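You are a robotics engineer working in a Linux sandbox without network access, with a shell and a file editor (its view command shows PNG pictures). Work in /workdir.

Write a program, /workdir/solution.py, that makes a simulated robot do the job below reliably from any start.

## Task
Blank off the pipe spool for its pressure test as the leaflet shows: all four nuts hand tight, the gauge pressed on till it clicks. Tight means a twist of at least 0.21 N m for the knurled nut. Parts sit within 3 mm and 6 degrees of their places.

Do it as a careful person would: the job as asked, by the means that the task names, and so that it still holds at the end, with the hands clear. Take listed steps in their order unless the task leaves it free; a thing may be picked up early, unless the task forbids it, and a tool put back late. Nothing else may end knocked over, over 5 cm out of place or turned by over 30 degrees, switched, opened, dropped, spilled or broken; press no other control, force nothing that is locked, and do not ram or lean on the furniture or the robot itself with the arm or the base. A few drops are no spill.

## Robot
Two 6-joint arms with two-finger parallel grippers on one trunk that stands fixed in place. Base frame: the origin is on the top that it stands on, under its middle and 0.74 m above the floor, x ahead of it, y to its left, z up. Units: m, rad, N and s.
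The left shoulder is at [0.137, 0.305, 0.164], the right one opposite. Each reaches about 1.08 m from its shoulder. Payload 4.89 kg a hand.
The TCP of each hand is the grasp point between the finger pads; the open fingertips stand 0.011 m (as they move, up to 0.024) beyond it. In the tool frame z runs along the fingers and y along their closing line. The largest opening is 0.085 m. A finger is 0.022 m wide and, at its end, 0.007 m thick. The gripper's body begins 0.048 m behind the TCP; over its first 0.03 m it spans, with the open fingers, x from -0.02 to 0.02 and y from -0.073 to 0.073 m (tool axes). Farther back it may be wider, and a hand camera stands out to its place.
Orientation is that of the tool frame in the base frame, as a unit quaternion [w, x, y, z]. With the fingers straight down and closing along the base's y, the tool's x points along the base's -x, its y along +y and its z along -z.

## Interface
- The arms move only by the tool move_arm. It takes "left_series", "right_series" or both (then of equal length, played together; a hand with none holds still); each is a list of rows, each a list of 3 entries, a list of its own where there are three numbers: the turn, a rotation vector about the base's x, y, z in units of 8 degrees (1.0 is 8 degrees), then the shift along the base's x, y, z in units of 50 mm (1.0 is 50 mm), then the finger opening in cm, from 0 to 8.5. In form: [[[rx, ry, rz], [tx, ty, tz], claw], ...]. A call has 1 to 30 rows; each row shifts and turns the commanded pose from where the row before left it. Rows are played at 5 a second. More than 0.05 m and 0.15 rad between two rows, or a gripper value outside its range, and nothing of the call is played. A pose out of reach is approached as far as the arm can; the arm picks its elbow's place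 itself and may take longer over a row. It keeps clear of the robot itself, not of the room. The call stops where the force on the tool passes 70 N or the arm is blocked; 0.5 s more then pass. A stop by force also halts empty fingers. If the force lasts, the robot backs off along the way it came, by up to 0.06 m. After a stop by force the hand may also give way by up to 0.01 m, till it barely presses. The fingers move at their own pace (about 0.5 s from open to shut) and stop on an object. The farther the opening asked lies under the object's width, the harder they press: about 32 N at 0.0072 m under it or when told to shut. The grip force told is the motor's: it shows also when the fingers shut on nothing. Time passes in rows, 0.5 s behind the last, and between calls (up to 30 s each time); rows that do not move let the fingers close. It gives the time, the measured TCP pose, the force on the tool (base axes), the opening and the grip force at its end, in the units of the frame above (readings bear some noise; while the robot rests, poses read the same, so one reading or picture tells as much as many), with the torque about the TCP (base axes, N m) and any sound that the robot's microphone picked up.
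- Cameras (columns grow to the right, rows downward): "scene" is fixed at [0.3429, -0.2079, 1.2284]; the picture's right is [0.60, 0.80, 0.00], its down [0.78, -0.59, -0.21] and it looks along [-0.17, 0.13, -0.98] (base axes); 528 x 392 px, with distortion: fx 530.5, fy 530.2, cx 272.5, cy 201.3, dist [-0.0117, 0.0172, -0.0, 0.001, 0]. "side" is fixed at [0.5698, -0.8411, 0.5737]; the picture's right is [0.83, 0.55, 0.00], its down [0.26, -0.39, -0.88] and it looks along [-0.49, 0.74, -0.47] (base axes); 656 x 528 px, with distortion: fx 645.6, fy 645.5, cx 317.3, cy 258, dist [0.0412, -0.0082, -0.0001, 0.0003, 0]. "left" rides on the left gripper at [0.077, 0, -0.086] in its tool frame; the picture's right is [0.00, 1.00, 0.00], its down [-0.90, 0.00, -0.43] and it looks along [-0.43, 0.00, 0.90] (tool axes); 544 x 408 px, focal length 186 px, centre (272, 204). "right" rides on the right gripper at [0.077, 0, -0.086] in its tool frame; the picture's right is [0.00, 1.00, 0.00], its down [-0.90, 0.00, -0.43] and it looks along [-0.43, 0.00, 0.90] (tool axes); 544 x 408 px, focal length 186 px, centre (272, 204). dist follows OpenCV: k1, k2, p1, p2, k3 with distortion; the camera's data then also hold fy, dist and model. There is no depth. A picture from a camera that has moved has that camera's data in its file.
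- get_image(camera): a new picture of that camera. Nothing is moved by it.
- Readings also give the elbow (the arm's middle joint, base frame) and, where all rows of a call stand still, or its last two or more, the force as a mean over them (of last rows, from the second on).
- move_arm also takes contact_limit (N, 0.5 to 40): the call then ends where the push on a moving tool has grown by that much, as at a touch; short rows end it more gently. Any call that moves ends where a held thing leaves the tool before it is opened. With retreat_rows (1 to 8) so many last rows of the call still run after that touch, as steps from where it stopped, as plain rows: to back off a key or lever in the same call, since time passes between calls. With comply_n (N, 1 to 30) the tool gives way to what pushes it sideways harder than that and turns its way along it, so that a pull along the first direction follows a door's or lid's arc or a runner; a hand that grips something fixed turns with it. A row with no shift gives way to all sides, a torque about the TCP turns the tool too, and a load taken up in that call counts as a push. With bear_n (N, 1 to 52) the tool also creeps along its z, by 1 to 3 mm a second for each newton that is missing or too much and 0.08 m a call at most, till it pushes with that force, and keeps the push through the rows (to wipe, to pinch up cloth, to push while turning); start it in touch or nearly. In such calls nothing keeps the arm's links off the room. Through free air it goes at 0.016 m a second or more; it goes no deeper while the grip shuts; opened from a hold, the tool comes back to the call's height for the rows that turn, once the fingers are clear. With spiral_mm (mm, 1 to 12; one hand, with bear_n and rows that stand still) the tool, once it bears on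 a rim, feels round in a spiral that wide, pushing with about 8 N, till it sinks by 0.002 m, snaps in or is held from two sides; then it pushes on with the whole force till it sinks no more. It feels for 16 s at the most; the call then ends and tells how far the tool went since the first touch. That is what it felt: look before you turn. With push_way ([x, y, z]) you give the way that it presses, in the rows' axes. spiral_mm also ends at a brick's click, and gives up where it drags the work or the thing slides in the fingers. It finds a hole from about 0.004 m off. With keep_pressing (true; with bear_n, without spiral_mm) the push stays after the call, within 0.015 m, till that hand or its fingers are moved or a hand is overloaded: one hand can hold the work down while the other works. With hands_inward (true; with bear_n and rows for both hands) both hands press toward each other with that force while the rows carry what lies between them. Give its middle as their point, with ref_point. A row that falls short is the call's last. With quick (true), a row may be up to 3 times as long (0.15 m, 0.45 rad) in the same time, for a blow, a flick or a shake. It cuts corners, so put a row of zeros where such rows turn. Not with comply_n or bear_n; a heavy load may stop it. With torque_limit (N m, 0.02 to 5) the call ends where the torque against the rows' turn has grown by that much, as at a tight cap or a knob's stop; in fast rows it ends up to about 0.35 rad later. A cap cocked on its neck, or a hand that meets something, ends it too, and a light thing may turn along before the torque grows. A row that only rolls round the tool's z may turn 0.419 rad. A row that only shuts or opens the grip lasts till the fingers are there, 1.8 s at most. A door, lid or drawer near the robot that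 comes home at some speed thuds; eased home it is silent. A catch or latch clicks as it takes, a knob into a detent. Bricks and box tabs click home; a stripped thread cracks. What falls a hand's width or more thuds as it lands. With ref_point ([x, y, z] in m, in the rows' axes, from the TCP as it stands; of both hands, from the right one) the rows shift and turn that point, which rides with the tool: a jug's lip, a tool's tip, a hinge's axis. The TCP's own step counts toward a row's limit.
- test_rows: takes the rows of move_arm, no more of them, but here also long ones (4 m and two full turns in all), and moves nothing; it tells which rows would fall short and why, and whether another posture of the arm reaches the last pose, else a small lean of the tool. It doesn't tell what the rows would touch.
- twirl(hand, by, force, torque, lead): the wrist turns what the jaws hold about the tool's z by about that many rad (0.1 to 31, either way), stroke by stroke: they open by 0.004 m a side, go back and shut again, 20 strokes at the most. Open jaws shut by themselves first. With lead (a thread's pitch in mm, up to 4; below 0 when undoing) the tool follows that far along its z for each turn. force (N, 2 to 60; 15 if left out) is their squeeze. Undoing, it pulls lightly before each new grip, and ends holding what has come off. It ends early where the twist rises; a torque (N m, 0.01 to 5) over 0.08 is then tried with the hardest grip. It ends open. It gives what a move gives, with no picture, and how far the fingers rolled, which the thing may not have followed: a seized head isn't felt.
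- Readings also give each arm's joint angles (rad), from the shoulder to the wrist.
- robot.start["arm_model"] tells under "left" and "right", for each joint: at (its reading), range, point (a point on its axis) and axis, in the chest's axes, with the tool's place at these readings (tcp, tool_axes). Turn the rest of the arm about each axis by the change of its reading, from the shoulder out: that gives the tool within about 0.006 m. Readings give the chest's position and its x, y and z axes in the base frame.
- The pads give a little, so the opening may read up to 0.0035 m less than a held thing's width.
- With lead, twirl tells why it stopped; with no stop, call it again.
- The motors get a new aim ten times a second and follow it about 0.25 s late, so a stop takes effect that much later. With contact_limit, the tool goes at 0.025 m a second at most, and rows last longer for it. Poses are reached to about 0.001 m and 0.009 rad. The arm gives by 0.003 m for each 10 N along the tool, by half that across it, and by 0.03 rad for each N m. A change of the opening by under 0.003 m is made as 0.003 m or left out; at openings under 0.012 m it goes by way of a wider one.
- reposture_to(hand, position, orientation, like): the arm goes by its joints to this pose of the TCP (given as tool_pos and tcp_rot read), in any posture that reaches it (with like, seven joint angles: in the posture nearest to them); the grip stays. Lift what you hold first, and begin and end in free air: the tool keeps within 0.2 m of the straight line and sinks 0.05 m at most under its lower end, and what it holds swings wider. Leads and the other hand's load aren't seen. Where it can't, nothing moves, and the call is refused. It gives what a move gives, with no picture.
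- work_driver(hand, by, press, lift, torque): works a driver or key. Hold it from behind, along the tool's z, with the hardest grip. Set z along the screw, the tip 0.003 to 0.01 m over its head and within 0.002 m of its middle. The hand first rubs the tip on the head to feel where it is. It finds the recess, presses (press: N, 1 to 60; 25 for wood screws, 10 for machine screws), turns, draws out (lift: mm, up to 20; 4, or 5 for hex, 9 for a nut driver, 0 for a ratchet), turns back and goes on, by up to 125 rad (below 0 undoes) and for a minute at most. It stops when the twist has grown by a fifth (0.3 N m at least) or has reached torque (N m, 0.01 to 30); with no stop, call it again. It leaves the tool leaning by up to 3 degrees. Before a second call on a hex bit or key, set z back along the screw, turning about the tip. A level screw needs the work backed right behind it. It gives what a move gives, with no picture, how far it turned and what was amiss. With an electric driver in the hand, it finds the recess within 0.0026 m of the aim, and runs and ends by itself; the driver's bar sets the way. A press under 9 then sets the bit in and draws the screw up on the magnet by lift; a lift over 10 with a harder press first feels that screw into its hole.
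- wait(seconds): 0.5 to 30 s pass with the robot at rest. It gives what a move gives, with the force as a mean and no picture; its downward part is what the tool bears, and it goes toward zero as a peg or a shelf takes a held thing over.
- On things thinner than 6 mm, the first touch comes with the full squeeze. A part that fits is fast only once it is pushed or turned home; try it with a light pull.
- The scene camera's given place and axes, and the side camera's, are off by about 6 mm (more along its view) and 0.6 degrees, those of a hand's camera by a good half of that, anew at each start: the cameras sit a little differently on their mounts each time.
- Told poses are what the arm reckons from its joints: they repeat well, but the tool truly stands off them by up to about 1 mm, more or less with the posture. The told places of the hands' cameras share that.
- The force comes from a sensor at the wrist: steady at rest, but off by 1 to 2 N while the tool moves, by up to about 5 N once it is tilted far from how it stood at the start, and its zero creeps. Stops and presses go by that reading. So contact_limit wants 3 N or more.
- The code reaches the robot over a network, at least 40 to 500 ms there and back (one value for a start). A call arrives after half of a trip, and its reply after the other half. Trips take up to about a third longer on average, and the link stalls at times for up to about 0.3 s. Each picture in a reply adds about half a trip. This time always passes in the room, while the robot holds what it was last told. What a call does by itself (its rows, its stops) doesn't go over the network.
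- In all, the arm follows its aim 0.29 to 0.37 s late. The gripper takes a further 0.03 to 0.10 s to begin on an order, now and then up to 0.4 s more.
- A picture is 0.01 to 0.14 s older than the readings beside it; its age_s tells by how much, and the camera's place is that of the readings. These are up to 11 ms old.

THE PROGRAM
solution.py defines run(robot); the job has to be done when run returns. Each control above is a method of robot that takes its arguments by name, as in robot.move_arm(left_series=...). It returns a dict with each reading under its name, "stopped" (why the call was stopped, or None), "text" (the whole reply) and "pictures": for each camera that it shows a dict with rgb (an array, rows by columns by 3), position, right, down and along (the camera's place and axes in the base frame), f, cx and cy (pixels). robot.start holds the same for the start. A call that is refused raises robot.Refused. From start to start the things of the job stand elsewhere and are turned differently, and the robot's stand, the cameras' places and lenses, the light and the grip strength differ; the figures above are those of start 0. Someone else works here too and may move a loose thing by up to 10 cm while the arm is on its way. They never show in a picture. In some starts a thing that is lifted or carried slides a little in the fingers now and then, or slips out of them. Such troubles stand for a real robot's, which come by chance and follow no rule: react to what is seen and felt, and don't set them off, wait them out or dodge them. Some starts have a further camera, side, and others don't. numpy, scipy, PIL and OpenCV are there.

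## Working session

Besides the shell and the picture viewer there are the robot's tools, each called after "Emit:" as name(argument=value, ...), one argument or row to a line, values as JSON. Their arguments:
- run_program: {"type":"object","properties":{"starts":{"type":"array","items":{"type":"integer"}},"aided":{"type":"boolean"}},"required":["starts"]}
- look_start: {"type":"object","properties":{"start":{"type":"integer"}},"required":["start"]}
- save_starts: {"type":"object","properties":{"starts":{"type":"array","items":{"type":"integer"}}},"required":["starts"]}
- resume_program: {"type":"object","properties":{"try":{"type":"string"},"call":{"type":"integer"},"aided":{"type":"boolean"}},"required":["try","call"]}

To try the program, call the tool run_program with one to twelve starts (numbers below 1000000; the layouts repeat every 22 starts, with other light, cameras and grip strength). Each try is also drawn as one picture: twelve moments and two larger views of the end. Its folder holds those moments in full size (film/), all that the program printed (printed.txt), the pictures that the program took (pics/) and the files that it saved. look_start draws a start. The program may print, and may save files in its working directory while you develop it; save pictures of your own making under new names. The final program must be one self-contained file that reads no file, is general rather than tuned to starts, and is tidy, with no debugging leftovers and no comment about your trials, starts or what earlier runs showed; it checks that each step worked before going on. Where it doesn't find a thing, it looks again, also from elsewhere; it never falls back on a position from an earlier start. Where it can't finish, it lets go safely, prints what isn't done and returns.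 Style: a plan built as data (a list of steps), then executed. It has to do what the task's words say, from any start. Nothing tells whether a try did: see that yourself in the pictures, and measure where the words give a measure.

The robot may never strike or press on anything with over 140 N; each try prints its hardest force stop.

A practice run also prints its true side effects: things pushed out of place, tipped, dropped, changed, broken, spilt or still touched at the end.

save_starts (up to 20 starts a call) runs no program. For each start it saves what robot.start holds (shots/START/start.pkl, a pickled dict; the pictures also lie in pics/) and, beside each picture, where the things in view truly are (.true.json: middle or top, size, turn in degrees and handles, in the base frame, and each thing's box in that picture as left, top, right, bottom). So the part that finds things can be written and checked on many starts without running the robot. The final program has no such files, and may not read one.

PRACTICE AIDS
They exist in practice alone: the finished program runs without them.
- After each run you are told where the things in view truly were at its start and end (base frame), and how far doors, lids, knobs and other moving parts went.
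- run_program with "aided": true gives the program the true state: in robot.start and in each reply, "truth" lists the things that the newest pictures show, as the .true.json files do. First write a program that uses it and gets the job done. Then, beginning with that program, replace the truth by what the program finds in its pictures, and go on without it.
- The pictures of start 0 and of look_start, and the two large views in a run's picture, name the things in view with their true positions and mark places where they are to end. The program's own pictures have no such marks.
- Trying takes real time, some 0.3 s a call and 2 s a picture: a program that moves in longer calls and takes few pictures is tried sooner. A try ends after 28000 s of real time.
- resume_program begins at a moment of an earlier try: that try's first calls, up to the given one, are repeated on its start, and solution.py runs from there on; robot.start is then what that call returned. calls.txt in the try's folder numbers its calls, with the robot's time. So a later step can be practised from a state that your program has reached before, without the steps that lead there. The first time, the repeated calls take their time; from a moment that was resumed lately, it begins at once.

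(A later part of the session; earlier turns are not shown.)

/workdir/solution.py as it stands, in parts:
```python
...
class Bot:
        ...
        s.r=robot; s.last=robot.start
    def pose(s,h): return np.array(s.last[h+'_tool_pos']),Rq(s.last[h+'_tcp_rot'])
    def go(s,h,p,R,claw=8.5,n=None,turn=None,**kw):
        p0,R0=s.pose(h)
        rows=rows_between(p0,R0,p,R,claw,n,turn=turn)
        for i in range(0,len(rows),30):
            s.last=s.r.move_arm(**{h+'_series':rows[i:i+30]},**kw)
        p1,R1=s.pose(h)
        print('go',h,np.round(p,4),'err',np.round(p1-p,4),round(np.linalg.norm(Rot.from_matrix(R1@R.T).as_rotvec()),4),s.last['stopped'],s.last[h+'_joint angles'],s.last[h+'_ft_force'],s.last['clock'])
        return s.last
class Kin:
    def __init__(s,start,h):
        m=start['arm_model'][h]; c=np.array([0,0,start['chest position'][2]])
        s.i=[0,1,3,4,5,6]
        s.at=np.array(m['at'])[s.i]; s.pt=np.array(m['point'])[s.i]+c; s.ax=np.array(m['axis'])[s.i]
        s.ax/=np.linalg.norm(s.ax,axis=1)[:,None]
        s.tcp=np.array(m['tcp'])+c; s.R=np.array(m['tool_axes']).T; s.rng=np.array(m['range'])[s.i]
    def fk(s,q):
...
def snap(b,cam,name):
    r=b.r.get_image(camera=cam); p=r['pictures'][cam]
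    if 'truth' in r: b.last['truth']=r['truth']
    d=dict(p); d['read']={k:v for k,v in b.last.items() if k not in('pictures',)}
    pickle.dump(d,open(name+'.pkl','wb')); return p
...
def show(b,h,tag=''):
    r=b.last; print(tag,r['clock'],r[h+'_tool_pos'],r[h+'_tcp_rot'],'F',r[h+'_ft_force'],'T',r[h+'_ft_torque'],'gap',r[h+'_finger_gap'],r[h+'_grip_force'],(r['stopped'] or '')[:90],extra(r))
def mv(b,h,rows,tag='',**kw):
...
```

```bash
mkdir -p /workdir/src && cd /workdir/src && cat > a_head.py <<'EOF'
"""Blank off a pipe spool: gasket, cover, four washers, four nuts, gauge.

Everything is found with the hand cameras.  Units: m, rad, N; base frame.
"""
from dataclasses import dataclass, field, replace

import cv2
import numpy as np
from scipy.ndimage import map_coordinates, maximum_filter
from scipy.optimize import least_squares
from scipy.spatial.transform import Rotation

UP = np.array([0.0, 0.0, 1.0])
TAU = 2 * np.pi


class Trouble(Exception):
    """A step did not turn out as it should."""


def spin(vector):
    return Rotation.from_rotvec(vector).as_matrix()


def turn_between(first, second):
    return Rotation.from_matrix(second @ first.T).as_rotvec()


def tipping(axis):
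    """The shortest turn that takes the vertical to this axis."""
    about = np.cross(UP, axis)
    size = np.linalg.norm(about)
    return about * (np.arctan2(size, axis[2]) / size if size > 1e-9 else 0.0)


def heading(angle):
    return np.array([np.cos(angle), np.sin(angle), 0.0])


def wrap(angle, period=TAU):
    return (angle + period / 2) % period - period / 2


def at_height(point, z):
    return np.array([point[0], point[1], z])


def apart(first, second):
    """Distance seen from above."""
    return float(np.hypot(first[0] - second[0], first[1] - second[1]))


EOF
cat > c_arm.py <<'EOF'
# ---------------------------------------------------------------- the arms

FINGERS_DOWN = np.diag([-1.0, 1.0, -1.0])
WIDE_OPEN = 0.085
WRIST_RANGE = 2.85
LANE_X, LANE_Y = 0.17, 0.2          # over this lane the hand may turn any way
BAY_X, BAY_FLARE = (-0.05, 0.27), 0.35   # the hand keeps to this funnel where it can
GOOD_ROOM = 0.02

# Upright obstacles: x, y, radius, top, and how far x leans for each metre of height.
TRUNK = [(0.019, 0.0, 0.022, 0.75, -0.194), (0.0, 0.0, 0.05, 0.11, 0.0),
         (0.052, 0.0, 0.028, 0.10, 0.0), (-0.07, 0.0, 0.035, 0.10, 0.0)]
TRUNK += [(0.06, y, radius, top, 0.0) for y in (-0.42, 0.42)
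          for radius, top in ((0.078, 0.06), (0.064, 0.24))]


def finger_reach(gap):
    """How far the fingertips stand beyond the TCP at this opening."""
    return np.sqrt(0.0575 ** 2 - (0.037 - (WIDE_OPEN - gap) / 2) ** 2) - 0.033


def hand_balls(gap):
    """The hand as balls in the tool frame: x, y, z, radius."""
    tip = finger_reach(gap)
    balls = [(0.082, 0.0, -0.098, 0.028), (0.05, 0.0, -0.11, 0.025)]
    balls += [(0.0, 0.0, z, 0.043) for z in (-0.10, -0.14, -0.19)]
    balls += [(0.0, 0.0, -0.25, 0.06)]
    for side in (-1, 1):
        for back, radius in ((0.004, 0.004), (0.012, 0.0045), (0.022, 0.006)):
            balls += [(x, side * (gap / 2 + radius), tip - back, radius)
                      for x in (radius - 0.011, 0.0, 0.011 - radius)]
        balls += [(0.0, side * (gap / 2 + 0.012), tip - 0.036, 0.013),
                  (0.0, side * (gap / 2 + 0.018), tip - 0.055, 0.017),
                  (0.0, side * (gap / 4 + 0.033), -0.066, 0.02)]
    return np.array(balls)


@dataclass
class Pose:
    """A pose of the TCP; the yaw is not wrapped, so it also tells the wrist's winding."""
    pos: np.ndarray
    yaw: float
    lean: np.ndarray = field(default_factory=lambda: np.zeros(3))

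    @property
    def rot(self):
        return spin(self.lean) @ spin(UP * self.yaw) @ FINGERS_DOWN

    def shifted(self, by):
        return replace(self, pos=self.pos + by)

    def at(self, z):
        return replace(self, pos=at_height(self.pos, z))

    def steps_to(self, goal, stride=0.045, swing=0.135):
        turn = np.hypot(goal.yaw - self.yaw, np.linalg.norm(goal.lean - self.lean))
        count = int(np.ceil(max(np.linalg.norm(goal.pos - self.pos) / stride, turn / swing, 1e-6)))
        return [Pose(self.pos + (goal.pos - self.pos) * t, self.yaw + (goal.yaw - self.yaw) * t,
                     self.lean + (goal.lean - self.lean) * t)
                for t in np.arange(1, count + 1) / count]


def room(poses, gap, posts=()):
    """The least distance between the hand and an obstacle over these poses."""
    balls = hand_balls(gap)
    points = np.concatenate([pose.pos + balls[:, :3] @ pose.rot.T for pose in poses])
    sizes = np.tile(balls[:, 3], len(poses))
    x, y, z = points.T[:, :, None]
    px, py, radius, top, lean = np.array(TRUNK + list(posts)).T
    beside, above = np.hypot(x - px - lean * z, y - py) - radius, z - top
    distance = np.where((beside > 0) & (above > 0), np.hypot(beside, above), np.maximum(beside, above))
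    hard = (distance.min(axis=1) - sizes).min()
    inside = np.minimum(x - BAY_X[0], BAY_X[1] - x)[:, 0] + BAY_FLARE * points[:, 2] - sizes
    soft = inside.min()
    return min(hard, max(soft + 0.01, 0.008 + 0.05 * soft))


class Arm:
    """One arm: its readings and its moves."""

    JOINTS = [0, 1, 3, 4, 5, 6]

    def __init__(self, robot, side):
        self.robot, self.side = robot, side
        model = robot.start["arm_model"][side]
        chest = np.array(robot.start["chest position"])
        self.zero = np.array(model["at"])[self.JOINTS]
        self.pivots = np.array(model["point"])[self.JOINTS] + chest
        axes = np.array(model["axis"])[self.JOINTS]
        self.axes = axes / np.linalg.norm(axes, axis=1)[:, None]
        self.tool = np.array(model["tcp"]) + chest, np.array(model["tool_axes"]).T
        self.sense = np.sign(self.axes[0, 2])
        self.lens = np.zeros(6)
        self.claw = WIDE_OPEN
        self.parked = False
        self.read(robot.start)
        self.aim = self.pose

    def read(self, reply):
        def get(name):
            return np.array(reply[f"{self.side}_{name}"], float)

        self.text = reply["text"]
        self.joints = get("joint angles")[self.JOINTS]
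        self.force, self.torque = get("ft_force"), get("ft_torque")
        self.gap = float(get("finger_gap"))
        rot = Rotation.from_quat(np.roll(get("tcp_rot"), -1)).as_matrix()
        self.pose = self.as_pose(get("tool_pos"), rot, self.joints)

    def as_pose(self, pos, rot, joints):
        lean = tipping(-rot[:, 2])
        level = spin(-lean) @ rot @ FINGERS_DOWN
        wound = self.sense * (joints[0] - joints[5])
        return Pose(pos, wound + wrap(np.arctan2(level[1, 0], level[0, 0]) - wound), lean)

    def pose_at(self, joints):
        rot, shift = np.eye(3), np.zeros(3)
        for pivot, axis, change in zip(self.pivots, self.axes, joints - self.zero):
            step = spin(axis * change)
            shift, rot = shift + rot @ (pivot - step @ pivot), rot @ step
        return self.as_pose(rot @ self.tool[0] + shift, rot @ self.tool[1], joints)

    def yaws(self, pos, margin=0.0):
        """The least and the greatest yaw that the wrist allows over this place."""
        way = pos[:2] - self.pivots[0, :2]
        middle = np.arctan2(way[1], way[0]) - self.sense * np.arcsin(min(1, 0.134 / np.hypot(*way)))
        return middle - WRIST_RANGE + margin, middle + WRIST_RANGE - margin

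    def rows(self, poses, claws):
        rows, last = [], self.aim
        for pose, claw in zip(poses, claws):
            rows.append([(turn_between(last.rot, pose.rot) / np.radians(8)).tolist(),
                         ((pose.pos - last.pos) / 0.05).tolist(), round(100 * float(claw), 3)])
            last = pose
        return rows

    def reaches(self, poses):
        rows = self.rows(poses, [self.claw] * len(poses))
        return "fall short" not in self.robot.test_rows(**{self.side + "_series": rows})["text"]

    def play(self, poses, claws=None, **guards):
        """Go through the poses; tell why the arm stopped early, if it did."""
        claws = [self.claw] * len(poses) if claws is None else claws
        for first in range(0, len(poses), 30):
            part = slice(first, first + 30)
            reply = self.robot.move_arm(**{self.side + "_series": self.rows(poses[part], claws[part])},
                                        **guards)
            self.read(reply)
            start, self.aim, self.claw = self.aim, poses[part][-1], claws[part][-1]
            astray = np.linalg.norm(self.aim.pos - self.pose.pos) > 0.008
            if "bear_n" in guards or (astray and not reply["stopped"]):
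                self.aim = self.pose
            elif reply["stopped"]:
                self.aim = self.stopped_at(start, self.aim)
            if reply["stopped"] or (astray and "bear_n" not in guards):
                return reply["stopped"] or "the arm fell short"
        return None

    def stopped_at(self, start, goal):
        """Where the aim is left when a straight move is cut short."""
        way = goal.pos - start.pos
        share = np.clip((self.pose.pos - start.pos) @ way / max(way @ way, 1e-12), 0, 1)
        pos = start.pos + share * way
        if np.linalg.norm(pos - self.pose.pos) > 0.003:
            return self.pose
        still = abs(goal.yaw - start.yaw) < 1e-6
        return Pose(pos, goal.yaw if still else self.pose.yaw, start.lean + share * (goal.lean - start.lean))

    def move(self, *goals, claw=None, stride=0.045):
        """Go through free air by straight legs."""
        poses = []
        for goal in goals:
            poses += (poses[-1] if poses else self.aim).steps_to(goal, stride)
        stop = self.play(poses, None if claw is None else [claw] * len(poses))
        if stop:
            raise Trouble(f"the {self.side} arm was held up: {stop}")

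    def settle(self, goal, tolerance=0.0003):
        """Take out what is left between the measured pose and the goal."""
        for _ in range(3):
            miss = goal.pos - self.pose.pos
            if np.hypot(*miss[:2]) < tolerance and abs(goal.yaw - self.pose.yaw) < 0.006:
                break
            self.move(Pose(self.aim.pos + at_height(miss, 0.0), self.aim.yaw + goal.yaw - self.pose.yaw,
                           self.aim.lean))

    def feel(self, by, limit, stride=0.005):
        """Shift the hand until it touches something; tell whether it did."""
        return bool(self.play(self.aim.steps_to(self.aim.shifted(by), stride), contact_limit=limit))

    def grip(self, claw):
        self.play([self.aim], [claw])

    def travel(self, goal, height, posts=(), claw=None, stride=0.045):
        """Rise, cross at this height or more, straight or by the lane, and come down on the goal."""
        gap = max(self.gap, claw or 0.0)
        first = self.aim.at(max(height, self.aim.pos[2]))
        last = goal.at(max(height, goal.pos[2]))

        def on_lane(pose):
            return replace(pose, pos=np.array([LANE_X, np.clip(pose.pos[1], -LANE_Y, LANE_Y), pose.pos[2]]))

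        def worth(route):
            poses = [pose for a, b in zip(route, route[1:]) for pose in a.steps_to(b, 0.02)]
            if not all(low - 0.1 < pose.yaw < high + 0.1
                       for pose in poses for low, high in [self.yaws(pose.pos)]):
                return -1.0
            return min(room(poses, gap, posts), GOOD_ROOM) - 1e-5 * len(poses)

        route = max(([first, last], [first, on_lane(first), on_lane(last), last]), key=worth)
        if first.pos[2] > self.aim.pos[2] + 0.002 and claw is not None and claw > self.claw:
            self.move(first, stride=stride)
        self.move(*route, goal, claw=claw, stride=stride)

    def swing(self, *postures):
        """Go by the joints through upright postures (base, shoulder, elbow, roll)."""
        poses, joints = [self.aim], self.joints
        for base, shoulder, elbow, roll in postures:
            goal = np.array([base, shoulder, elbow, shoulder + elbow, np.pi / 2, roll])
            count = int(np.abs(goal - joints).max() / 0.055) + 1
            for t in np.arange(1, count + 1) / count:
                poses += poses[-1].steps_to(self.pose_at(joints + (goal - joints) * t), 0.049)
            joints = goal
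        stop = self.play(poses[1:])
        if stop:
            raise Trouble(f"the {self.side} arm was held up: {stop}")

    def park(self):
        """Swing out, high up, so that the shoulder leaves the bench to the other arm."""
        if not self.parked:
            self.move(self.aim.at(max(self.aim.pos[2], 0.3)))
            self.swing((min(self.joints[0], 0.9), 0.0, 0.8, self.joints[5]), (-2.4, 0.0, 0.7, 0.0))
            self.parked = True

    def unpark(self):
        if self.parked:
            self.parked = False
            self.swing((0.0, 0.0, 0.8, 0.0), (0.8, 0.0, 1.2, 0.8))


EOF
cat > x_aided.py <<'EOF'
import pickle, time
LOG=[]
class A:
    def __init__(s,robot):
        s.r=robot; s.arms={h:Arm(robot,h) for h in ('left','right')}; s.T=robot.start['truth']; s.known={}; s.t0=time.time()
        s.upd()
    def upd(s):
        for t in s.T:
            L=s.known.setdefault(t['name'],[])
            c=np.array(t['centre'])
            L[:]=[u for u in L if np.linalg.norm(np.array(u['centre'])-c)>0.02 and ('nut' in t['name'] or 'washer' in t['name'])]+[t]
    def look(s,tag):
        a=s.a; r=s.r.get_image(camera=a.side); p=r['pictures'][a.side]; s.T=r['truth']
        LOG.append(dict(tag=tag,side=a.side,cam={k:v for k,v in p.items() if k!='rgb'},sum=int(p['rgb'].astype(int).sum()),pos=a.pose.pos,rot=a.pose.rot,gap=a.gap,truth=s.T,force=a.force))
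        pickle.dump(LOG,open('log.pkl','wb'))
    def th(s,n): return [t for t in s.T if n in t['name']]
    def near(s,n,p):
        L=s.th(n)
        return min(L,key=lambda t:np.linalg.norm(np.array(t['centre'])-p)) if L else None
    def use(s,h):
        for k,a in s.arms.items():
            if k!=h: a.park()
        s.a=s.arms[h]; s.a.unpark(); s.say('use',h)
    def say(s,*x):
        print('%.0f'%(time.time()-s.t0),*[np.round(v,4) if isinstance(v,(float,np.ndarray)) else v for v in x],flush=True)
    def posts(s,skip=None):
        P=[(*s.sp[:2],0.066,0.097,0),(*s.sp[:2],0.056,0.135,0),(*s.sp[:2],0.1,0.012,0)] if skip is not False else []
        for t in s.T:
            c=np.array(t['centre'])
            if (skip is not None and skip is not False and apart(c,skip)<0.012) or c[2]>0.075: continue
            n=t['name']
            if 'gauge' in n: P+=[(c[0],c[1]+d,0.018,0.111,0) for d in (-.016,0,.016)]
            elif 'nut' in n: P.append((*c[:2],0.015,0.032,0))
            elif 'washer' in n: P.append((*c[:2],0.015,0.024,0))
            elif 'cover' in n: P+=[(*c[:2],0.065,0.012,0),(*c[:2],0.012,0.046,0)]
        return P
    def calib(s,tag):
        a=s.a; lo,hi=a.yaws(s.sp,0.15)
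        ys=np.linspace(lo,hi,5)
        if abs(a.aim.yaw-lo)>abs(a.aim.yaw-hi): ys=ys[::-1]
        for k,y in enumerate(ys):
            C=[Pose(at_height(s.sp,z)-heading(y)*b,y) for z in ((0.17,0.2,0.24) if k%2==0 else (0.23,0.26)) for b in (0.01,-0.01,-0.03)]
            P=max(C,key=lambda p:min(room([p],0.085,s.posts()),GOOD_ROOM))
            a.travel(P,0.17,claw=0.085); s.say('cal',y,room([P],0.085,s.posts()),a.pose.pos-P.pos); s.look(tag+str(k))
    def fetch(s,n,c,z,op,cl,H,tag,yawsf=None,off=0.0):
        a=s.a
        for attempt in range(3):
            lo,hi=a.yaws(c,0.1)
            def mk(t):
                c=np.array(t['centre']); ys=np.arange(lo,hi,0.13) if yawsf is None else [y+k*TAU for y in yawsf(t) for k in (-2,-1,0,1,2) if lo<y+k*TAU<hi]
                C=[Pose(at_height(c,z(t))+sg*off*heading(y+np.pi/2),y) for y in ys for sg in ((1,-1) if off else (1,))]
                C.sort(key=lambda p:-(min(room([p,p.shifted(UP*.04),p.shifted(UP*.08)],op,s.posts(c)),GOOD_ROOM)-0.001*abs(p.yaw-a.aim.yaw)))
                for P in C[:12]:
                    if a.reaches([P.at(0.2),P]): return P
                    s.say('no reach',P.pos,P.yaw)
                raise Trouble('no reach')
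            t=s.near(n,c); P=mk(t); c=np.array(t['centre'])
            Q=Pose(np.array([c[0]+np.clip(LANE_X-c[0],-.05,.05),c[1]-np.sign(c[1])*0.05,0.19]),P.yaw)
            a.travel(Q,0.17,claw=op); s.look(tag+'_app')
            hz=max(P.pos[2]+0.06,0.0 if 'gauge' not in n else 0.15)
            a.travel(P.at(hz),0.17); s.look(tag+'_hov')
            t=s.near(n,c)
            if t is None or apart(t['centre'],c)>0.003:
                s.say('MOVED',tag,c,t and t['centre']); a.move(a.aim.at(0.22)); s.look(tag+'_re'); c=np.array(s.near(n,c)['centre']); continue
            a.move(P.shifted(UP*0.03))
            hit=a.feel(-UP*0.03,6)
            a.grip(cl); s.say('grip',tag,c,t['tilt'],'yaw',P.yaw,'room',room([P],op,s.posts(c)),'hit',hit,'gap',a.gap,a.force,a.pose.pos-P.pos)
            s.look(tag+'_grip'); s.rel(n,tag)
            try: a.move(a.aim.at(H),stride=0.03)
            except Trouble as e: s.say('LIFT',str(e))
            s.look(tag+'_lift'); r=s.rel(n,tag)
            if r is not None and np.linalg.norm(r)<0.06: return t
            s.say('LOST',tag,[(t['centre'],t['tilt']) for t in s.th(n)]); a.move(a.aim.at(0.22),claw=op); s.look(tag+'_re'); c=np.array(s.near(n,c)['centre'])
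        raise Trouble('fetch')
    def rel(s,n,tag):
        a=s.a; t=s.near(n,a.pose.pos)
        if t is None: s.say('unseen',tag); return None
        r=a.pose.rot.T@(np.array(t['centre'])-a.pose.pos); s.say('  rel',tag,np.round(r*1000,1),t['tilt'],t['yaw'],a.gap); return r
    def place(s,n,goal,H,zabove,zend,lim,rel_claw,tag,yaws=None,half=0.0):
        a=s.a; lo,hi=a.yaws(goal,0.1)
        r=s.rel(n,tag)
        ys=np.arange(lo,hi,0.13) if yaws is None else [y+k*TAU for y in yaws for k in (-2,-1,0,1,2) if lo<y+k*TAU<hi]
        def mk(y,r):
            R=Pose(goal,y).rot; return Pose(at_height(goal-R@r,zend),y)
        P=max((mk(y,r) for y in ys),key=lambda p:min(room([p,p.shifted(UP*.04)],rel_claw),GOOD_ROOM)-0.001*abs(p.yaw-a.aim.yaw))
        try: a.travel(P.at(H),H,stride=0.03)
        except Trouble as e: s.say('CARRY',str(e))
        s.look(tag+'_pre'); r2=s.rel(n,tag)
        if r2 is None or np.linalg.norm(r2)>0.06:
            s.say('LOST2',tag,[(t['centre'],t['tilt']) for t in s.th(n)]); a.move(a.aim.at(0.25),claw=0.085); s.look(tag+'_lost'); s.say([(t['centre'],t['tilt']) for t in s.th(n)]); return False
        P=mk(P.yaw,r2)
        a.move(P.at(zabove)); e0=a.pose.pos-P.at(zabove).pos; a.settle(P.at(zabove)); s.say('settle',np.round(e0*1000,1),np.round((a.pose.pos-P.at(zabove).pos)*1000,1),'lean',a.pose.lean)
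        s.look(tag+'_near'); f0=a.force
        hit=a.feel(UP*(zend-0.004-zabove),lim)
        s.say('touch',tag,hit,a.pose.pos[2],'exp',zend,np.round((a.pose.pos-P.pos)*1000,1),a.force-f0,'room',room([P],rel_claw),[l for l in a.text.split('\n') if 'heard' in l])
        if a.pose.pos[2]>zend+0.006:
            st=a.play([a.aim]*3,bear_n=8,spiral_mm=5); s.say('SPIRAL',st,a.pose.pos,a.text[-300:])
            a.feel(UP*(zend-0.004-a.aim.pos[2]),lim); s.say('touch2',a.pose.pos[2])
        if 'gauge' in n:
            for k in range(14):
                a.play([a.aim.shifted(-UP*0.001)]*3)
                h=[l for l in a.text.split('\n') if 'heard' in l]
                s.say('push',a.pose.pos[2],a.force-f0,h)
                if h or a.force[2]-f0[2]>35: break
            a.move(replace(a.aim,pos=at_height(a.aim.pos,a.pose.pos[2])))
        s.look(tag+'_down')
        a.grip(rel_claw); a.move(a.aim.at(H+0.01)); s.look(tag+'_done'); t=s.near(n,goal); s.say('placed',tag,t and (np.round((np.array(t['centre'])-goal)*1000,1),t['tilt'],t['yaw']))
        return True

def run(robot):
    s=A(robot)
    far=max(s.arms,key=lambda h:abs(s.arms[h].pose.pos[1])); near=[h for h in s.arms if h!=far][0]
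    for h,a in s.arms.items(): a.move(a.aim.at(0.42))
    s.arms[near].park(); s.a=a=s.arms[far]; a.swing((0.0,0.0,1.0,0.0),(0.8,0,1.2,0.8))
    s.say('start',a.pose.pos)
    a.move(Pose(np.array([0.17,0,0.33]),0.0)); s.look('over0'); s.upd()
    B=far=='right'
    g=np.array(s.known['pressure gauge'][0]['centre'])
    s.sp=at_height(g+(np.array([-0.049,0.23,0]) if B else np.array([0.049,-0.23,0])),0)
    s.sp=min((np.array(p) for p in ((.15,.08,0),(.15,-.08,0),(.1,-.08,0))),key=lambda p:apart(p,s.sp))
    s.calib('cal')
    sg=1 if B else -1
    a.travel(Pose(np.array([0.17,sg*0.16,0.26]),0.0),0.2); s.look('side0')
    t=s.th('gasket')[0]
    for _ in range(2):
        s.fetch('gasket',np.array(t['centre']),lambda t:t['centre'][2]+0.0208,0.034,0.016,0.17,'gasket',lambda t:[0,np.pi,0.3,-0.3,np.pi+.3,np.pi-.3],0.0325)
        yaws=[k*np.pi/2 for k in range(4)]
        if s.place('gasket',s.sp+UP*0.083,0.17,0.142,0.1048,4,0.030,'gasket',yaws): break
        t=s.th('gasket')[0]
    a.travel(Pose(np.array([0.17,sg*0.16,0.26]),a.aim.yaw),0.2,claw=0.05); s.look('side1')
    for _ in range(2):
        t=s.th('cover')[0]
        t=s.fetch('cover',np.array(t['centre']),lambda t:0.038,0.05,0.0,0.17,'cover',lambda t:[np.radians(t['yaw'])+k*np.pi/2 for k in range(4)])
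        if s.place('cover',s.sp+UP*0.107,0.17,0.158,0.1223,8,0.045,'cover',yaws): break
    s.use(near); a=s.a
    a.move(Pose(np.array([0.17,0,0.33]),0.0)); s.look('over1')
    s.calib('calb')
    studs=[s.sp+0.035355*np.array([*k,0]) for k in ((1,1),(-1,-1),(1,-1),(-1,1))]
    def survey(tag):
        a.travel(Pose(np.array([0.17,-sg*0.17,0.24]),a.aim.yaw),0.2,claw=0.085); s.look(tag)
    for y in (-0.09,-0.17,-0.25):
        a.travel(Pose(np.array([0.16,sg*y,0.22]),0.0),0.2,claw=0.085); s.look('board')
    for n in ('washer','nut'):
        for k,st in enumerate(studs):
            for _ in range(2):
                survey('%s%d_sur'%(n,k))
                L=[t for t in s.th(n) if t['centre'][2]<0.06]; t=min(L,key=lambda t:apart(t['centre'],s.sp))
                if n=='washer':
                    t=s.fetch(n,np.array(t['centre']),lambda t:max(t['centre'][2]+0.0195,0.0335),0.042,0.022,0.17,n+str(k),(lambda t:[0,np.pi]) if t['tilt']>8 else None)
                    if s.place(n,st+UP*0.099,0.17,0.146,0.1197,4,0.038,n+str(k)): break
                else:
                    s.fetch(n,np.array(t['centre']),lambda t:0.040,0.042,0.022,0.17,n+str(k))
                    if s.place(n,st+UP*0.123,0.17,0.152,0.144,4,0.038,n+str(k)): break
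    survey('gauge_sur'); t=s.th('gauge')[0]
    t=s.fetch('gauge',np.array(t['centre']),lambda t:0.085,0.085,0.0,0.225,'gauge',lambda t:[np.radians(t['yaw']),np.radians(t['yaw'])+np.pi])
    s.say(t)
    s.place('gauge',s.sp+UP*0.166,0.225,0.212,0.1928,5,0.085,'gauge',[a.aim.yaw])
    a.move(a.aim.at(0.3)); s.look('end')
EOF
cd /workdir && cat src/a_head.py src/c_arm.py src/x_aided.py > solution.py && python - <<'EOF'
import json,glob
for s in (0,13):
    for t in json.load(open(glob.glob(f'/workdir/shots/{s}/pics/*scene*.true.json')[0])):
        if 'gauge' in t['name'] or 'cover' in t['name']: print(t)
import pickle
import solution as S
class R: start=pickle.load(open('/workdir/shots/0/start.pkl','rb'))
import numpy as np
for h in ('left','right'):
    a=S.Arm(R,h); print(a.pose, a.yaws(a.pose.pos), a.pose_at(np.array([0.8,0,1.2,1.2,np.pi/2,0.8])), a.pose_at(np.array([0.9,0,.8,.8,np.pi/2,0.8])),a.pose_at(np.array([-2.4,0,.7,.7,np.pi/2,0])))
EOF
df -h /workdir | tail -1
```

```text
/dev/vda        252G  1.6G   80G   2% /Traceback (most recent call last):
  File "<stdin>", line 4, in <module>
TypeError: string indices must be integers, not 'str'
```

```bash
cd /workdir && python - <<'EOF'
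import json,glob
for s in (0,13):
    d=json.load(open(glob.glob(f'/workdir/shots/{s}/pics/*scene*.true.json')[0])); print(d.keys())
    for v in d.values():
        if isinstance(v,list):
            for t in v:
                if isinstance(t,dict) and ('gauge' in t['name'] or 'cover' in t['name']): print(t)
import pickle
import solution as S
class R: start=pickle.load(open('/workdir/shots/0/start.pkl','rb'))
import numpy as np
for h in ('left','right'):
    a=S.Arm(R,h); print(a.pose, a.yaws(a.pose.pos), a.pose_at(np.array([0.8,0,1.2,1.2,np.pi/2,0.8])), a.pose_at(np.array([0.9,0,.8,.8,np.pi/2,0.8])),a.pose_at(np.array([-2.4,0,.7,.7,np.pi/2,0])),sep='\n')
for s in range(22):
    d=pickle.load(open(f'/workdir/shots/{s}/start.pkl','rb')); print(s,d['left_tool_pos'],d['right_tool_pos'],d['left_joint angles'],d['right_joint angles'], d['chest position'])
EOF
```

```text
dict_keys(['time_s', 'things'])
{'name': 'test cover', 'centre': [0.206, -0.312, 0.023], 'size': [0.13, 0.13, 0.046], 'yaw': 111.0, 'tilt': 0, 'foot_top_z': [0.0, 0.046], 'box': [164, 298, 221, 328]}
{'name': 'pressure gauge', 'centre': [0.051, 0.15, 0.059], 'size': [0.063, 0.028, 0.102], 'yaw': 90.0, 'tilt': 0, 'foot_top_z': [0.008, 0.111], 'box': [302, 106, 330, 134]}
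dict_keys(['time_s', 'things'])
{'name': 'test cover', 'centre': [0.001, 0.221, 0.023], 'size': [0.13, 0.13, 0.046], 'yaw': -108.0, 'tilt': 0, 'foot_top_z': [0.0, 0.046], 'box': [223, 210, 256, 242]}
{'name': 'pressure gauge', 'centre': [0.199, -0.15, 0.059], 'size': [0.063, 0.028, 0.102], 'yaw': -90.0, 'tilt': 0, 'foot_top_z': [0.008, 0.111], 'box': [341, 211, 360, 226]}
Pose(pos=array([0.5429, 0.5818, 0.3844]), yaw=np.float64(0.0), lean=array([ 0.002, -0.   ,  0.   ]))
(np.float64(-2.2604488730701644), np.float64(3.439551126929836))
Pose(pos=array([ 0.28801345, -0.00720359,  0.48894302]), yaw=np.float64(1.9855326594875322e-05), lean=array([-1.54281792e-05,  6.39902653e-05,  0.00000000e+00]))
Pose(pos=array([0.19190077, 0.03811321, 0.62000456]), yaw=np.float64(-0.0999801446734051), lean=array([-8.96273570e-06,  6.52108284e-05,  0.00000000e+00]))
Pose(pos=array([-0.1093327 ,  0.75689922,  0.64671121]), yaw=np.float64(2.4000198553265952), lean=array([ 1.91372476e-05, -6.29805409e-05,  0.00000000e+00]))
Pose(pos=array([0.3844, 0.0559, 0.3198]), yaw=np.float64(0.0), lean=array([ 0., -0.,  0.]))
(np.float64(-2.112323426230086), np.float64(3.5876765737699143))
Pose(pos=array([0.28808725, 0.00716386, 0.48894782]), yaw=np.float64(-4.9957006178491525e-05), lean=array([ 1.03331860e-04,  2.88850372e-05, -0.00000000e+00]))
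Pose(pos=array([ 0.19197324, -0.0381387 ,  0.61999533]), yaw=np.float64(0.09995004299382149), lean=array([ 9.99319394e-05,  3.90567049e-05, -0.00000000e+00]))
Pose(pos=array([-0.10942366, -0.75686197,  0.64669868]), yaw=np.float64(-2.4000499570061784), lean=array([-1.04841796e-04, -2.28038729e-05,  0.00000000e+00]))
0 [0.5429, 0.5818, 0.3844] [0.3844, 0.0559, 0.3198] [-0.59, 0.002, 0.0, 1.473, 1.477, 1.571, -0.59] [0.738, 0.162, 0.0, 1.464, 1.627, 1.571, 0.738] [0.0, -0.0, 0.1639]
1 [0.4742, 0.0219, 0.3888] [0.5505, -0.4775, 0.3943] [0.531, 0.164, 0.0, 1.285, 1.45, 1.571, 0.531] [-0.393, -0.031, 0.0, 1.478, 1.445, 1.569, -0.391] [0.0002, 0.0001, 0.164]
2 [0.4738, 0.3988, 0.2921] [0.5614, 0.0107, 0.3179] [-0.278, -0.232, 0.0, 1.913, 1.682, 1.571, -0.278] [0.506, 0.372, 0.0, 1.199, 1.573, 1.571, 0.504] [0.0001, 0.0001, 0.164]
3 [0.4684, 0.4703, 0.3] [0.4746, 0.0145, 0.333] [-0.454, -0.241, 0.0, 1.901, 1.658, 1.571, -0.454] [0.585, 0.222, 0.0, 1.358, 1.58, 1.571, 0.583] [0.0001, -0.0001, 0.1641]
4 [0.5056, 0.5135, 0.2912] [0.5592, -0.0418, 0.3077] [-0.504, -0.126, 0.0, 1.831, 1.705, 1.571, -0.504] [0.431, 0.286, 0.0, 1.34, 1.628, 1.569, 0.433] [-0.0, -0.0002, 0.164]
5 [0.5601, -0.0349, 0.3133] [0.5328, -0.468, 0.3787] [0.539, 0.414, 0.0, 1.152, 1.564, 1.571, 0.538] [-0.387, -0.082, 0.0, 1.567, 1.485, 1.571, -0.387] [-0.0, -0.0, 0.164]
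6 [0.4919, 0.4154, 0.3446] [0.5614, 0.0027, 0.3096] [-0.304, -0.192, 0.0, 1.749, 1.557, 1.571, -0.302] [0.494, 0.36, 0.0, 1.237, 1.599, 1.571, 0.494] [0.0, 0.0001, 0.164]
7 [0.4421, 0.577, 0.3248] [0.3853, 0.0425, 0.3935] [-0.721, -0.239, 0.0, 1.836, 1.597, 1.571, -0.721] [0.719, 0.143, 0.0, 1.299, 1.442, 1.573, 0.716] [0.0001, 0.0002, 0.1639]
8 [0.5603, -0.0249, 0.3342] [0.4653, -0.5382, 0.3788] [0.525, 0.396, 0.0, 1.122, 1.518, 1.571, 0.524] [-0.606, -0.213, 0.0, 1.679, 1.468, 1.571, -0.607] [-0.0001, -0.0001, 0.1641]
9 [0.5607, 0.0225, 0.3696] [0.5438, -0.5538, 0.3595] [0.461, 0.325, 0.0, 1.133, 1.457, 1.571, 0.459] [-0.539, -0.019, 0.0, 1.557, 1.539, 1.571, -0.539] [-0.0, 0.0001, 0.164]
10 [0.3882, -0.0125, 0.3613] [0.5297, -0.515, 0.303] [0.672, 0.08, 0.0, 1.45, 1.531, 1.571, 0.672] [-0.483, -0.07, 0.0, 1.751, 1.681, 1.571, -0.483] [-0.0, -0.0, 0.164]
11 [0.5609, 0.0026, 0.3646] [0.4549, -0.4193, 0.3117] [0.487, 0.358, 0.0, 1.1, 1.457, 1.571, 0.487] [-0.344, -0.286, 0.0, 1.902, 1.616, 1.571, -0.344] [0.0, -0.0002, 0.1639]
12 [0.3885, -0.0098, 0.3696] [0.5484, -0.5338, 0.2899] [0.667, 0.077, 0.0, 1.433, 1.511, 1.571, 0.668] [-0.499, -0.012, 0.0, 1.728, 1.717, 1.569, -0.499] [-0.0001, 0.0001, 0.1638]
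13 [0.5595, 0.0377, 0.3749] [0.4157, -0.377, 0.3915] [0.438, 0.3, 0.0, 1.15, 1.45, 1.571, 0.44] [-0.264, -0.368, 0.0, 1.752, 1.384, 1.571, -0.264] [-0.0001, -0.0001, 0.1639]
14 [0.5554, 0.5034, 0.371] [0.5607, -0.0252, 0.3219] [-0.436, -0.017, 0.0, 1.527, 1.511, 1.571, -0.436] [0.457, 0.314, 0.0, 1.267, 1.581, 1.573, 0.457] [-0.0001, 0.0001, 0.164]
15 [0.5613, 0.0076, 0.307] [0.4962, -0.4236, 0.318] [0.48, 0.344, 0.0, 1.265, 1.609, 1.571, 0.48] [-0.319, -0.18, 0.0, 1.806, 1.625, 1.571, -0.321] [0.0001, 0.0001, 0.1641]
16 [0.4562, 0.6141, 0.3153] [0.3855, 0.0401, 0.3737] [-0.764, -0.168, 0.0, 1.803, 1.635, 1.571, -0.764] [0.716, 0.134, 0.0, 1.358, 1.491, 1.571, 0.714] [-0.0001, 0.0, 0.1638]
17 [0.4739, 0.0268, 0.3851] [0.4346, -0.4306, 0.3663] [0.522, 0.154, 0.0, 1.307, 1.461, 1.571, 0.522] [-0.394, -0.337, 0.0, 1.798, 1.463, 1.569, -0.393] [0.0001, -0.0, 0.164]
18 [0.3885, -0.0078, 0.3627] [0.5063, -0.4219, 0.3175] [0.665, 0.073, 0.0, 1.456, 1.527, 1.571, 0.665] [-0.309, -0.154, 0.0, 1.785, 1.63, 1.571, -0.309] [-0.0001, 0.0001, 0.1639]
19 [0.5266, 0.57, 0.3689] [0.5614, 0.0121, 0.3205] [-0.588, -0.047, 0.0, 1.56, 1.513, 1.571, -0.586] [0.508, 0.374, 0.0, 1.189, 1.566, 1.571, 0.506] [-0.0, -0.0, 0.1641]
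20 [0.5608, -0.0106, 0.3551] [0.5386, -0.5737, 0.3512] [0.506, 0.377, 0.0, 1.096, 1.473, 1.571, 0.506] [-0.581, -0.019, 0.0, 1.58, 1.562, 1.571, -0.579] [-0.0001, -0.0, 0.1642]
21 [0.3886, -0.0131, 0.3687] [0.4316, -0.4327, 0.3926] [0.672, 0.082, 0.0, 1.429, 1.515, 1.571, 0.674] [-0.403, -0.333, 0.0, 1.728, 1.395, 1.571, -0.403] [-0.0001, -0.0001, 0.1638]
```

```bash
cd /workdir && sed -i "s/lambda t:\[np.radians(t\['yaw'\]),np.radians(t\['yaw'\])+np.pi\]/lambda t:[np.radians(t['yaw'])-np.pi\/2,np.radians(t['yaw'])+np.pi\/2]/" src/x_aided.py && cat src/a_head.py src/c_arm.py src/x_aided.py > solution.py && grep -n "pi/2,np.radians" solution.py | wc -l
```

```text
1
```

Emit:
run_program(
  starts=[0,1],
  aided=true,
)

```text
start 0: the program crashed; ended at 53 s after 34 calls; force stops 0; side effects: none; picture: runs/011_start0/film.png
truly, at the start (base frame, m): fibre gasket middle [0.035, -0.29, 0.018], turned 90.0 degrees; test cover middle [0.206, -0.312, 0.023], turned 111.0 degrees; thick washer middle [0.177, 0.087, 0.021], turned 90.0 degrees; thick washer middle [0.177, 0.149, 0.021], turned 90.0 degrees; thick washer middle [0.177, 0.211, 0.021], turned 90.0 degrees; thick washer middle [0.177, 0.273, 0.021], turned 90.0 degrees; knurled nut middle [0.124, 0.093, 0.02], turned 81.0 degrees; knurled nut middle [0.102, 0.162, 0.02], turned 101.0 degrees; knurled nut middle [0.061, 0.232, 0.02], turned 86.0 degrees; knurled nut middle [0.124, 0.217, 0.02], turned 63.0 degrees; pressure gauge middle [0.051, 0.15, 0.059], turned 90.0 degrees
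truly, at the end (base frame, m): fibre gasket middle [0.035, -0.29, 0.018], turned 90.0 degrees; test cover middle [0.206, -0.312, 0.023], turned 111.0 degrees; thick washer middle [0.177, 0.087, 0.021], turned 90.0 degrees; thick washer middle [0.177, 0.149, 0.021], turned 90.0 degrees; thick washer middle [0.177, 0.211, 0.021], turned 90.0 degrees; thick washer middle [0.177, 0.273, 0.021], turned 90.0 degrees; knurled nut middle [0.124, 0.093, 0.02], turned 81.0 degrees; knurled nut middle [0.102, 0.162, 0.02], turned 101.0 degrees; knurled nut middle [0.061, 0.232, 0.02], turned 86.0 degrees; knurled nut middle [0.124, 0.217, 0.02], turned 63.0 degrees; pressure gauge middle [0.051, 0.15, 0.059], turned 90.0 degrees; leaflet middle [-0.215, -0.197, 0.133], turned 73.0 degrees
24 start [ 0.2879 -0.0071  0.489 ]
29 cal 1.4795 0.024 [ 0.0009 -0.0004  0.0006]
33 cal 0.1295 0.0563 [ 0.0002 -0.0001  0.0005]
37 cal -1.2205 0.024 [ 0.0008  0.0003 -0.0004]
41 cal -2.5705 0.0734 [ 0.0009  0.0003 -0.0004]
45 cal -3.9205 0.024 [ 0.0012  0.0003 -0.0001]
56 no reach [ 0.035  -0.2575  0.0388] 0.0
56 no reach [ 0.0254 -0.259   0.0388] 0.3
56 no reach [ 0.0446 -0.259   0.0388] -0.3
56 no reach [ 0.0254 -0.259   0.0388] -2.8416
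56 no reach [ 0.035  -0.2575  0.0388] -3.1416
57 no reach [ 0.0446 -0.259   0.0388] -3.4416
57 no reach [ 0.0254 -0.321   0.0388] -0.3
57 no reach [ 0.0254 -0.321   0.0388] -3.4416
58 no reach [ 0.035  -0.3225  0.0388] 0.0
58 no reach [ 0.0446 -0.321   0.0388] 0.3
58 no reach [ 0.035  -0.3225  0.0388] -3.1416
59 no reach [ 0.0446 -0.321   0.0388] -2.8416
Traceback (most recent call last):
  File "solution.py", line 418, in run
    s.fetch('gasket',np.array(t['centre']),lambda t:t['centre'][2]+0.0208,0.034,0.016,0.17,'gasket',lambda t:[0,np.pi,0.3,-0.3,np.pi+.3,np.pi-.3],0.0325)
    ~~~~~~~^^^^^^^^^^^^^^^^^^^^^^^^^^^^^^^^^^^^^^^^^^^^^^^^^^^^^^^^^^^^^^^^^^^^^^^^^^^^^^^^^^^^^^^^^^^^^^^^^^^^^^^^^^^^^^^^^^^^^^^^^^^^^^^^^^^^^^^^^^^^^^
  File "solution.py", line 349, in fetch
    t=s.near(n,c); P=mk(t); c=np.array(t['centre'])
                     ~~^^^
  File "solution.py", line 348, in mk
    raise Trouble('no reach')
<run_path>.Trouble: no reach

start 1: the program crashed; ended at 100 s after 61 calls; force stops 0; side effects: none; picture: runs/011_start1/film.png
truly, at the start (base frame, m): fibre gasket middle [0.215, 0.29, 0.018], turned -90.0 degrees; test cover middle [0.044, 0.244, 0.023], turned -63.0 degrees; thick washer middle [0.073, -0.087, 0.021], turned -90.0 degrees; thick washer middle [0.073, -0.148, 0.021], turned -92.0 degrees; thick washer middle [0.073, -0.211, 0.021], turned -90.0 degrees; thick washer middle [0.073, -0.273, 0.021], turned -90.0 degrees; knurled nut middle [0.139, -0.092, 0.02], turned -90.0 degrees; knurled nut middle [0.148, -0.141, 0.02], turned -101.0 degrees; knurled nut middle [0.135, -0.211, 0.02], turned -69.0 degrees; knurled nut middle [0.137, -0.267, 0.02], turned -100.0 degrees; pressure gauge middle [0.199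, -0.15, 0.059], turned -90.0 degrees; leaflet middle [0.424, -0.036, 0.133], turned -101.0 degrees
truly, at the end (base frame, m): fibre gasket middle [0.214, 0.29, 0.018], turned -91.0 degrees; test cover middle [0.044, 0.244, 0.023], turned -63.0 degrees; thick washer middle [0.073, -0.087, 0.021], turned -90.0 degrees; thick washer middle [0.073, -0.148, 0.021], turned -92.0 degrees; thick washer middle [0.073, -0.211, 0.021], turned -90.0 degrees; thick washer middle [0.073, -0.273, 0.021], turned -90.0 degrees; knurled nut middle [0.139, -0.092, 0.02], turned -90.0 degrees; knurled nut middle [0.148, -0.141, 0.02], turned -101.0 degrees; knurled nut middle [0.135, -0.211, 0.02], turned -69.0 degrees; knurled nut middle [0.137, -0.267, 0.02], turned -100.0 degrees; pressure gauge middle [0.199, -0.15, 0.059], turned -90.0 degrees; leaflet middle [0.424, -0.036, 0.133], turned -101.0 degrees
23 start [0.289  0.0072 0.4891]
30 cal -1.5739 0.024 [-0.0002  0.0003  0.0001]
34 cal -0.2239 0.084 [-0.0003 -0.0004  0.0004]
38 cal 1.1261 0.024 [-0.0008  0.0003  0.0003]
43 cal 2.4761 0.084 [-0.0016  0.0007  0.0015]
48 cal 3.8261 0.024 [-0.0009 -0.      0.0009]
72 grip gasket [0.215 0.29  0.018] 0 yaw 0.0 room 0.0298 hit False gap 0.0163 [-0.3  0.   3.1] [-0.0011 -0.0008  0.0031]
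73   rel gasket [ -1.2 -31.7  23.9] 0 -91.0 0.0163
76   rel gasket [ -1.6 -31.8 153.5] 0 -91.0 0.0163
76 LOST gasket [([0.215, 0.29, 0.018], 0)]
90 grip gasket [0.215 0.29  0.018] 0 yaw 0.0 room 0.0298 hit False gap 0.0163 [-0.5 -0.1  3.5] [-0.0018 -0.0007  0.0031]
91   rel gasket [ -0.9 -31.8  23.9] 0 -91.0 0.0163
94   rel gasket [ -0.8 -31.4 153.5] 0 -91.0 0.0163
94 LOST gasket [([0.214, 0.29, 0.018], 0)]
106 grip gasket [0.214 0.29  0.018] 0 yaw 0.0 room 0.0292 hit False gap 0.0163 [-0.1 -0.5  4. ] [-0.002  -0.0004  0.0029]
107   rel gasket [ -2.1 -32.1  23.7] 0 -91.0 0.0163
110   rel gasket [ -1.8 -31.7 153.1] 0 -91.0 0.0163
110 LOST gasket [([0.214, 0.29, 0.018], 0)]
Traceback (most recent call last):
  File "solution.py", line 418, in run
    s.fetch('gasket',np.array(t['centre']),lambda t:t['centre'][2]+0.0208,0.034,0.016,0.17,'gasket',lambda t:[0,np.pi,0.3,-0.3,np.pi+.3,np.pi-.3],0.0325)
    ~~~~~~~^^^^^^^^^^^^^^^^^^^^^^^^^^^^^^^^^^^^^^^^^^^^^^^^^^^^^^^^^^^^^^^^^^^^^^^^^^^^^^^^^^^^^^^^^^^^^^^^^^^^^^^^^^^^^^^^^^^^^^^^^^^^^^^^^^^^^^^^^^^^^^
  File "solution.py", line 366, in fetch
    raise Trouble('fetch')
<run_path>.Trouble: fetch
```

```bash
cd /workdir && cut -c1-260 runs/011_start1/calls.txt | sed -n 1,62p; tail -5 runs/011_start0/calls.txt | cut -c1-500; python - <<'EOF'
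import pickle,numpy as np
for l in pickle.load(open('/workdir/runs/011_start1/log.pkl','rb')): print(l['tag'],l['pos'],l['force'],l['gap'])
EOF
```

```text
1 1.0 s move_arm
2 2.2 s move_arm
3 3.3 s move_arm
4 10.3 s move_arm
5 17.2 s move_arm
6 19.2 s move_arm
7 24.8 s move_arm
8 26.7 s move_arm
9 27.0 s get_image
10 31.0 s move_arm
11 31.3 s get_image
12 34.8 s move_arm
13 35.1 s get_image
14 38.7 s move_arm
15 39.0 s get_image
16 42.7 s move_arm
17 43.0 s get_image
18 46.6 s move_arm
19 46.9 s get_image
20 54.0 s move_arm
21 55.2 s move_arm
22 55.5 s get_image
23 55.9 s test_rows
24 58.3 s move_arm
25 58.6 s get_image
26 60.9 s move_arm
27 61.2 s get_image
28 62.5 s move_arm
29 64.7 s move_arm
30 66.0 s move_arm
31 66.3 s get_image
32 68.5 s move_arm
33 68.8 s get_image
34 70.3 s move_arm
35 70.6 s get_image
36 71.1 s test_rows
37 73.1 s move_arm
38 73.4 s get_image
39 75.7 s move_arm
40 76.0 s get_image
41 77.3 s move_arm
42 79.5 s move_arm
43 80.8 s move_arm
44 81.1 s get_image
45 83.2 s move_arm
46 83.6 s get_image
47 85.1 s move_arm
48 85.4 s get_image
49 85.9 s test_rows
50 87.8 s move_arm
51 88.1 s get_image
52 90.4 s move_arm
53 90.7 s get_image
54 92.1 s move_arm
55 94.2 s move_arm
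56 95.6 s move_arm
57 95.9 s get_image
58 98.0 s move_arm
59 98.3 s get_image
60 99.8 s move_arm
61 100.1 s get_image
30 52.2 s test_rows
31 52.3 s test_rows
32 52.4 s test_rows
33 52.5 s test_rows
34 52.6 s test_rows
over0 [ 1.700e-01 -1.000e-04  3.296e-01] [ 0.4 -0.1  0.8] 0.0851
cal0 [0.1498 0.0903 0.1701] [ 0.2 -0.5  0.3] 0.0851
cal1 [0.1399 0.0818 0.2304] [ 0.2 -0.3 -0.3] 0.0851
cal2 [0.1449 0.0713 0.1703] [0.2 0.2 0.8] 0.0851
cal3 [0.1563 0.0745 0.2315] [ 0.4 -0.5  0. ] 0.0851
cal4 [0.1568 0.0863 0.1709] [ 0.2 -0.3 -0.2] 0.0851
side0 [0.1687 0.1592 0.2619] [-1.1 -0.3 -0.1] 0.0851
gasket_app [0.1682 0.2395 0.1919] [-0.1  0.3  0.5] 0.0344
gasket_hov [0.2139 0.3219 0.1008] [ 0.  -0.1  0.8] 0.0344
gasket_grip [0.2139 0.3217 0.0419] [-0.3  0.   3.1] 0.0163
gasket_lift [0.2135 0.3218 0.1715] [-0.3 -0.7  0. ] 0.0163
gasket_re [0.2135 0.322  0.2213] [-0.5  0.  -0.9] 0.0344
gasket_app [0.1683 0.2394 0.1919] [0.4 0.9 0.5] 0.0344
gasket_hov [0.2132 0.3219 0.1004] [-0.5 -0.8  0.7] 0.0344
gasket_grip [0.2132 0.3218 0.0419] [-0.5 -0.1  3.5] 0.0163
gasket_lift [0.2133 0.3214 0.1715] [-0.1 -0.1 -0.4] 0.0163
gasket_re [0.2133 0.3218 0.221 ] [ 0.  -0.4 -0.5] 0.0344
gasket_app [0.1686 0.2391 0.1913] [-0.4  0.3  1.2] 0.0344
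gasket_hov [0.2121 0.3218 0.0995] [-0.1 -0.7  0.2] 0.0344
gasket_grip [0.212  0.3221 0.0417] [-0.1 -0.5  4. ] 0.0163
gasket_lift [0.2123 0.3217 0.1711] [0.  0.2 0. ] 0.0163
gasket_re [0.2124 0.3211 0.221 ] [ 0.2 -0.3 -0.2] 0.0344
```

```bash
cd /workdir && cat > src/x_t1.py <<'EOF'
def run(robot):
    a=Arm(robot,'right')
    def sh(tag): print(tag,np.round((a.pose.pos-a.aim.pos)*1000,1),round(a.pose.yaw-a.aim.yaw,4),np.round(a.pose.lean,4),flush=True)
    P=Pose(np.array([0.3,-0.1,0.3]),0.0)
    a.move(P); sh('first')
    for k in range(3): a.play([a.aim]); sh('still')
    for k in range(4):
        a.move(P.shifted(-UP*0.1)); sh('down')
        a.move(P); sh('up')
    for k in range(3):
        a.move(replace(P,yaw=1.3).shifted(np.array([0,0.08,0]))); sh('turn')
        a.move(P); sh('back')
    for k in range(6):
        a.move(a.aim.shifted(np.array([0.0004,0,0]))); sh('+x')
    for k in range(6):
        a.move(a.aim.shifted(np.array([-0.0004,0,0]))); sh('-x')
    for k in range(3):
        a.feel(-UP*0.02,6); sh('feel'); a.move(a.aim.shifted(UP*0.02)); sh('up')
    for k in range(3):
        a.grip(0.03); sh('grip'); a.grip(0.05); sh('grip')
    print(robot.test_rows(right_series=a.rows([Pose(np.array([0.035,0.2575,0.2]),0.0),Pose(np.array([0.035,0.2575,0.0388]),0.0)],[0.03,0.03]))['text'])
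    print(robot.test_rows(right_series=a.rows([Pose(np.array([0.17,0.2,0.2]),0.0),Pose(np.array([0.035,0.2575,0.2]),0.0),Pose(np.array([0.035,0.2575,0.0388]),0.0)],[0.03]*3))['text'])
EOF
cat src/a_head.py src/c_arm.py src/x_t1.py > solution.py
```

```text
(no output)
```

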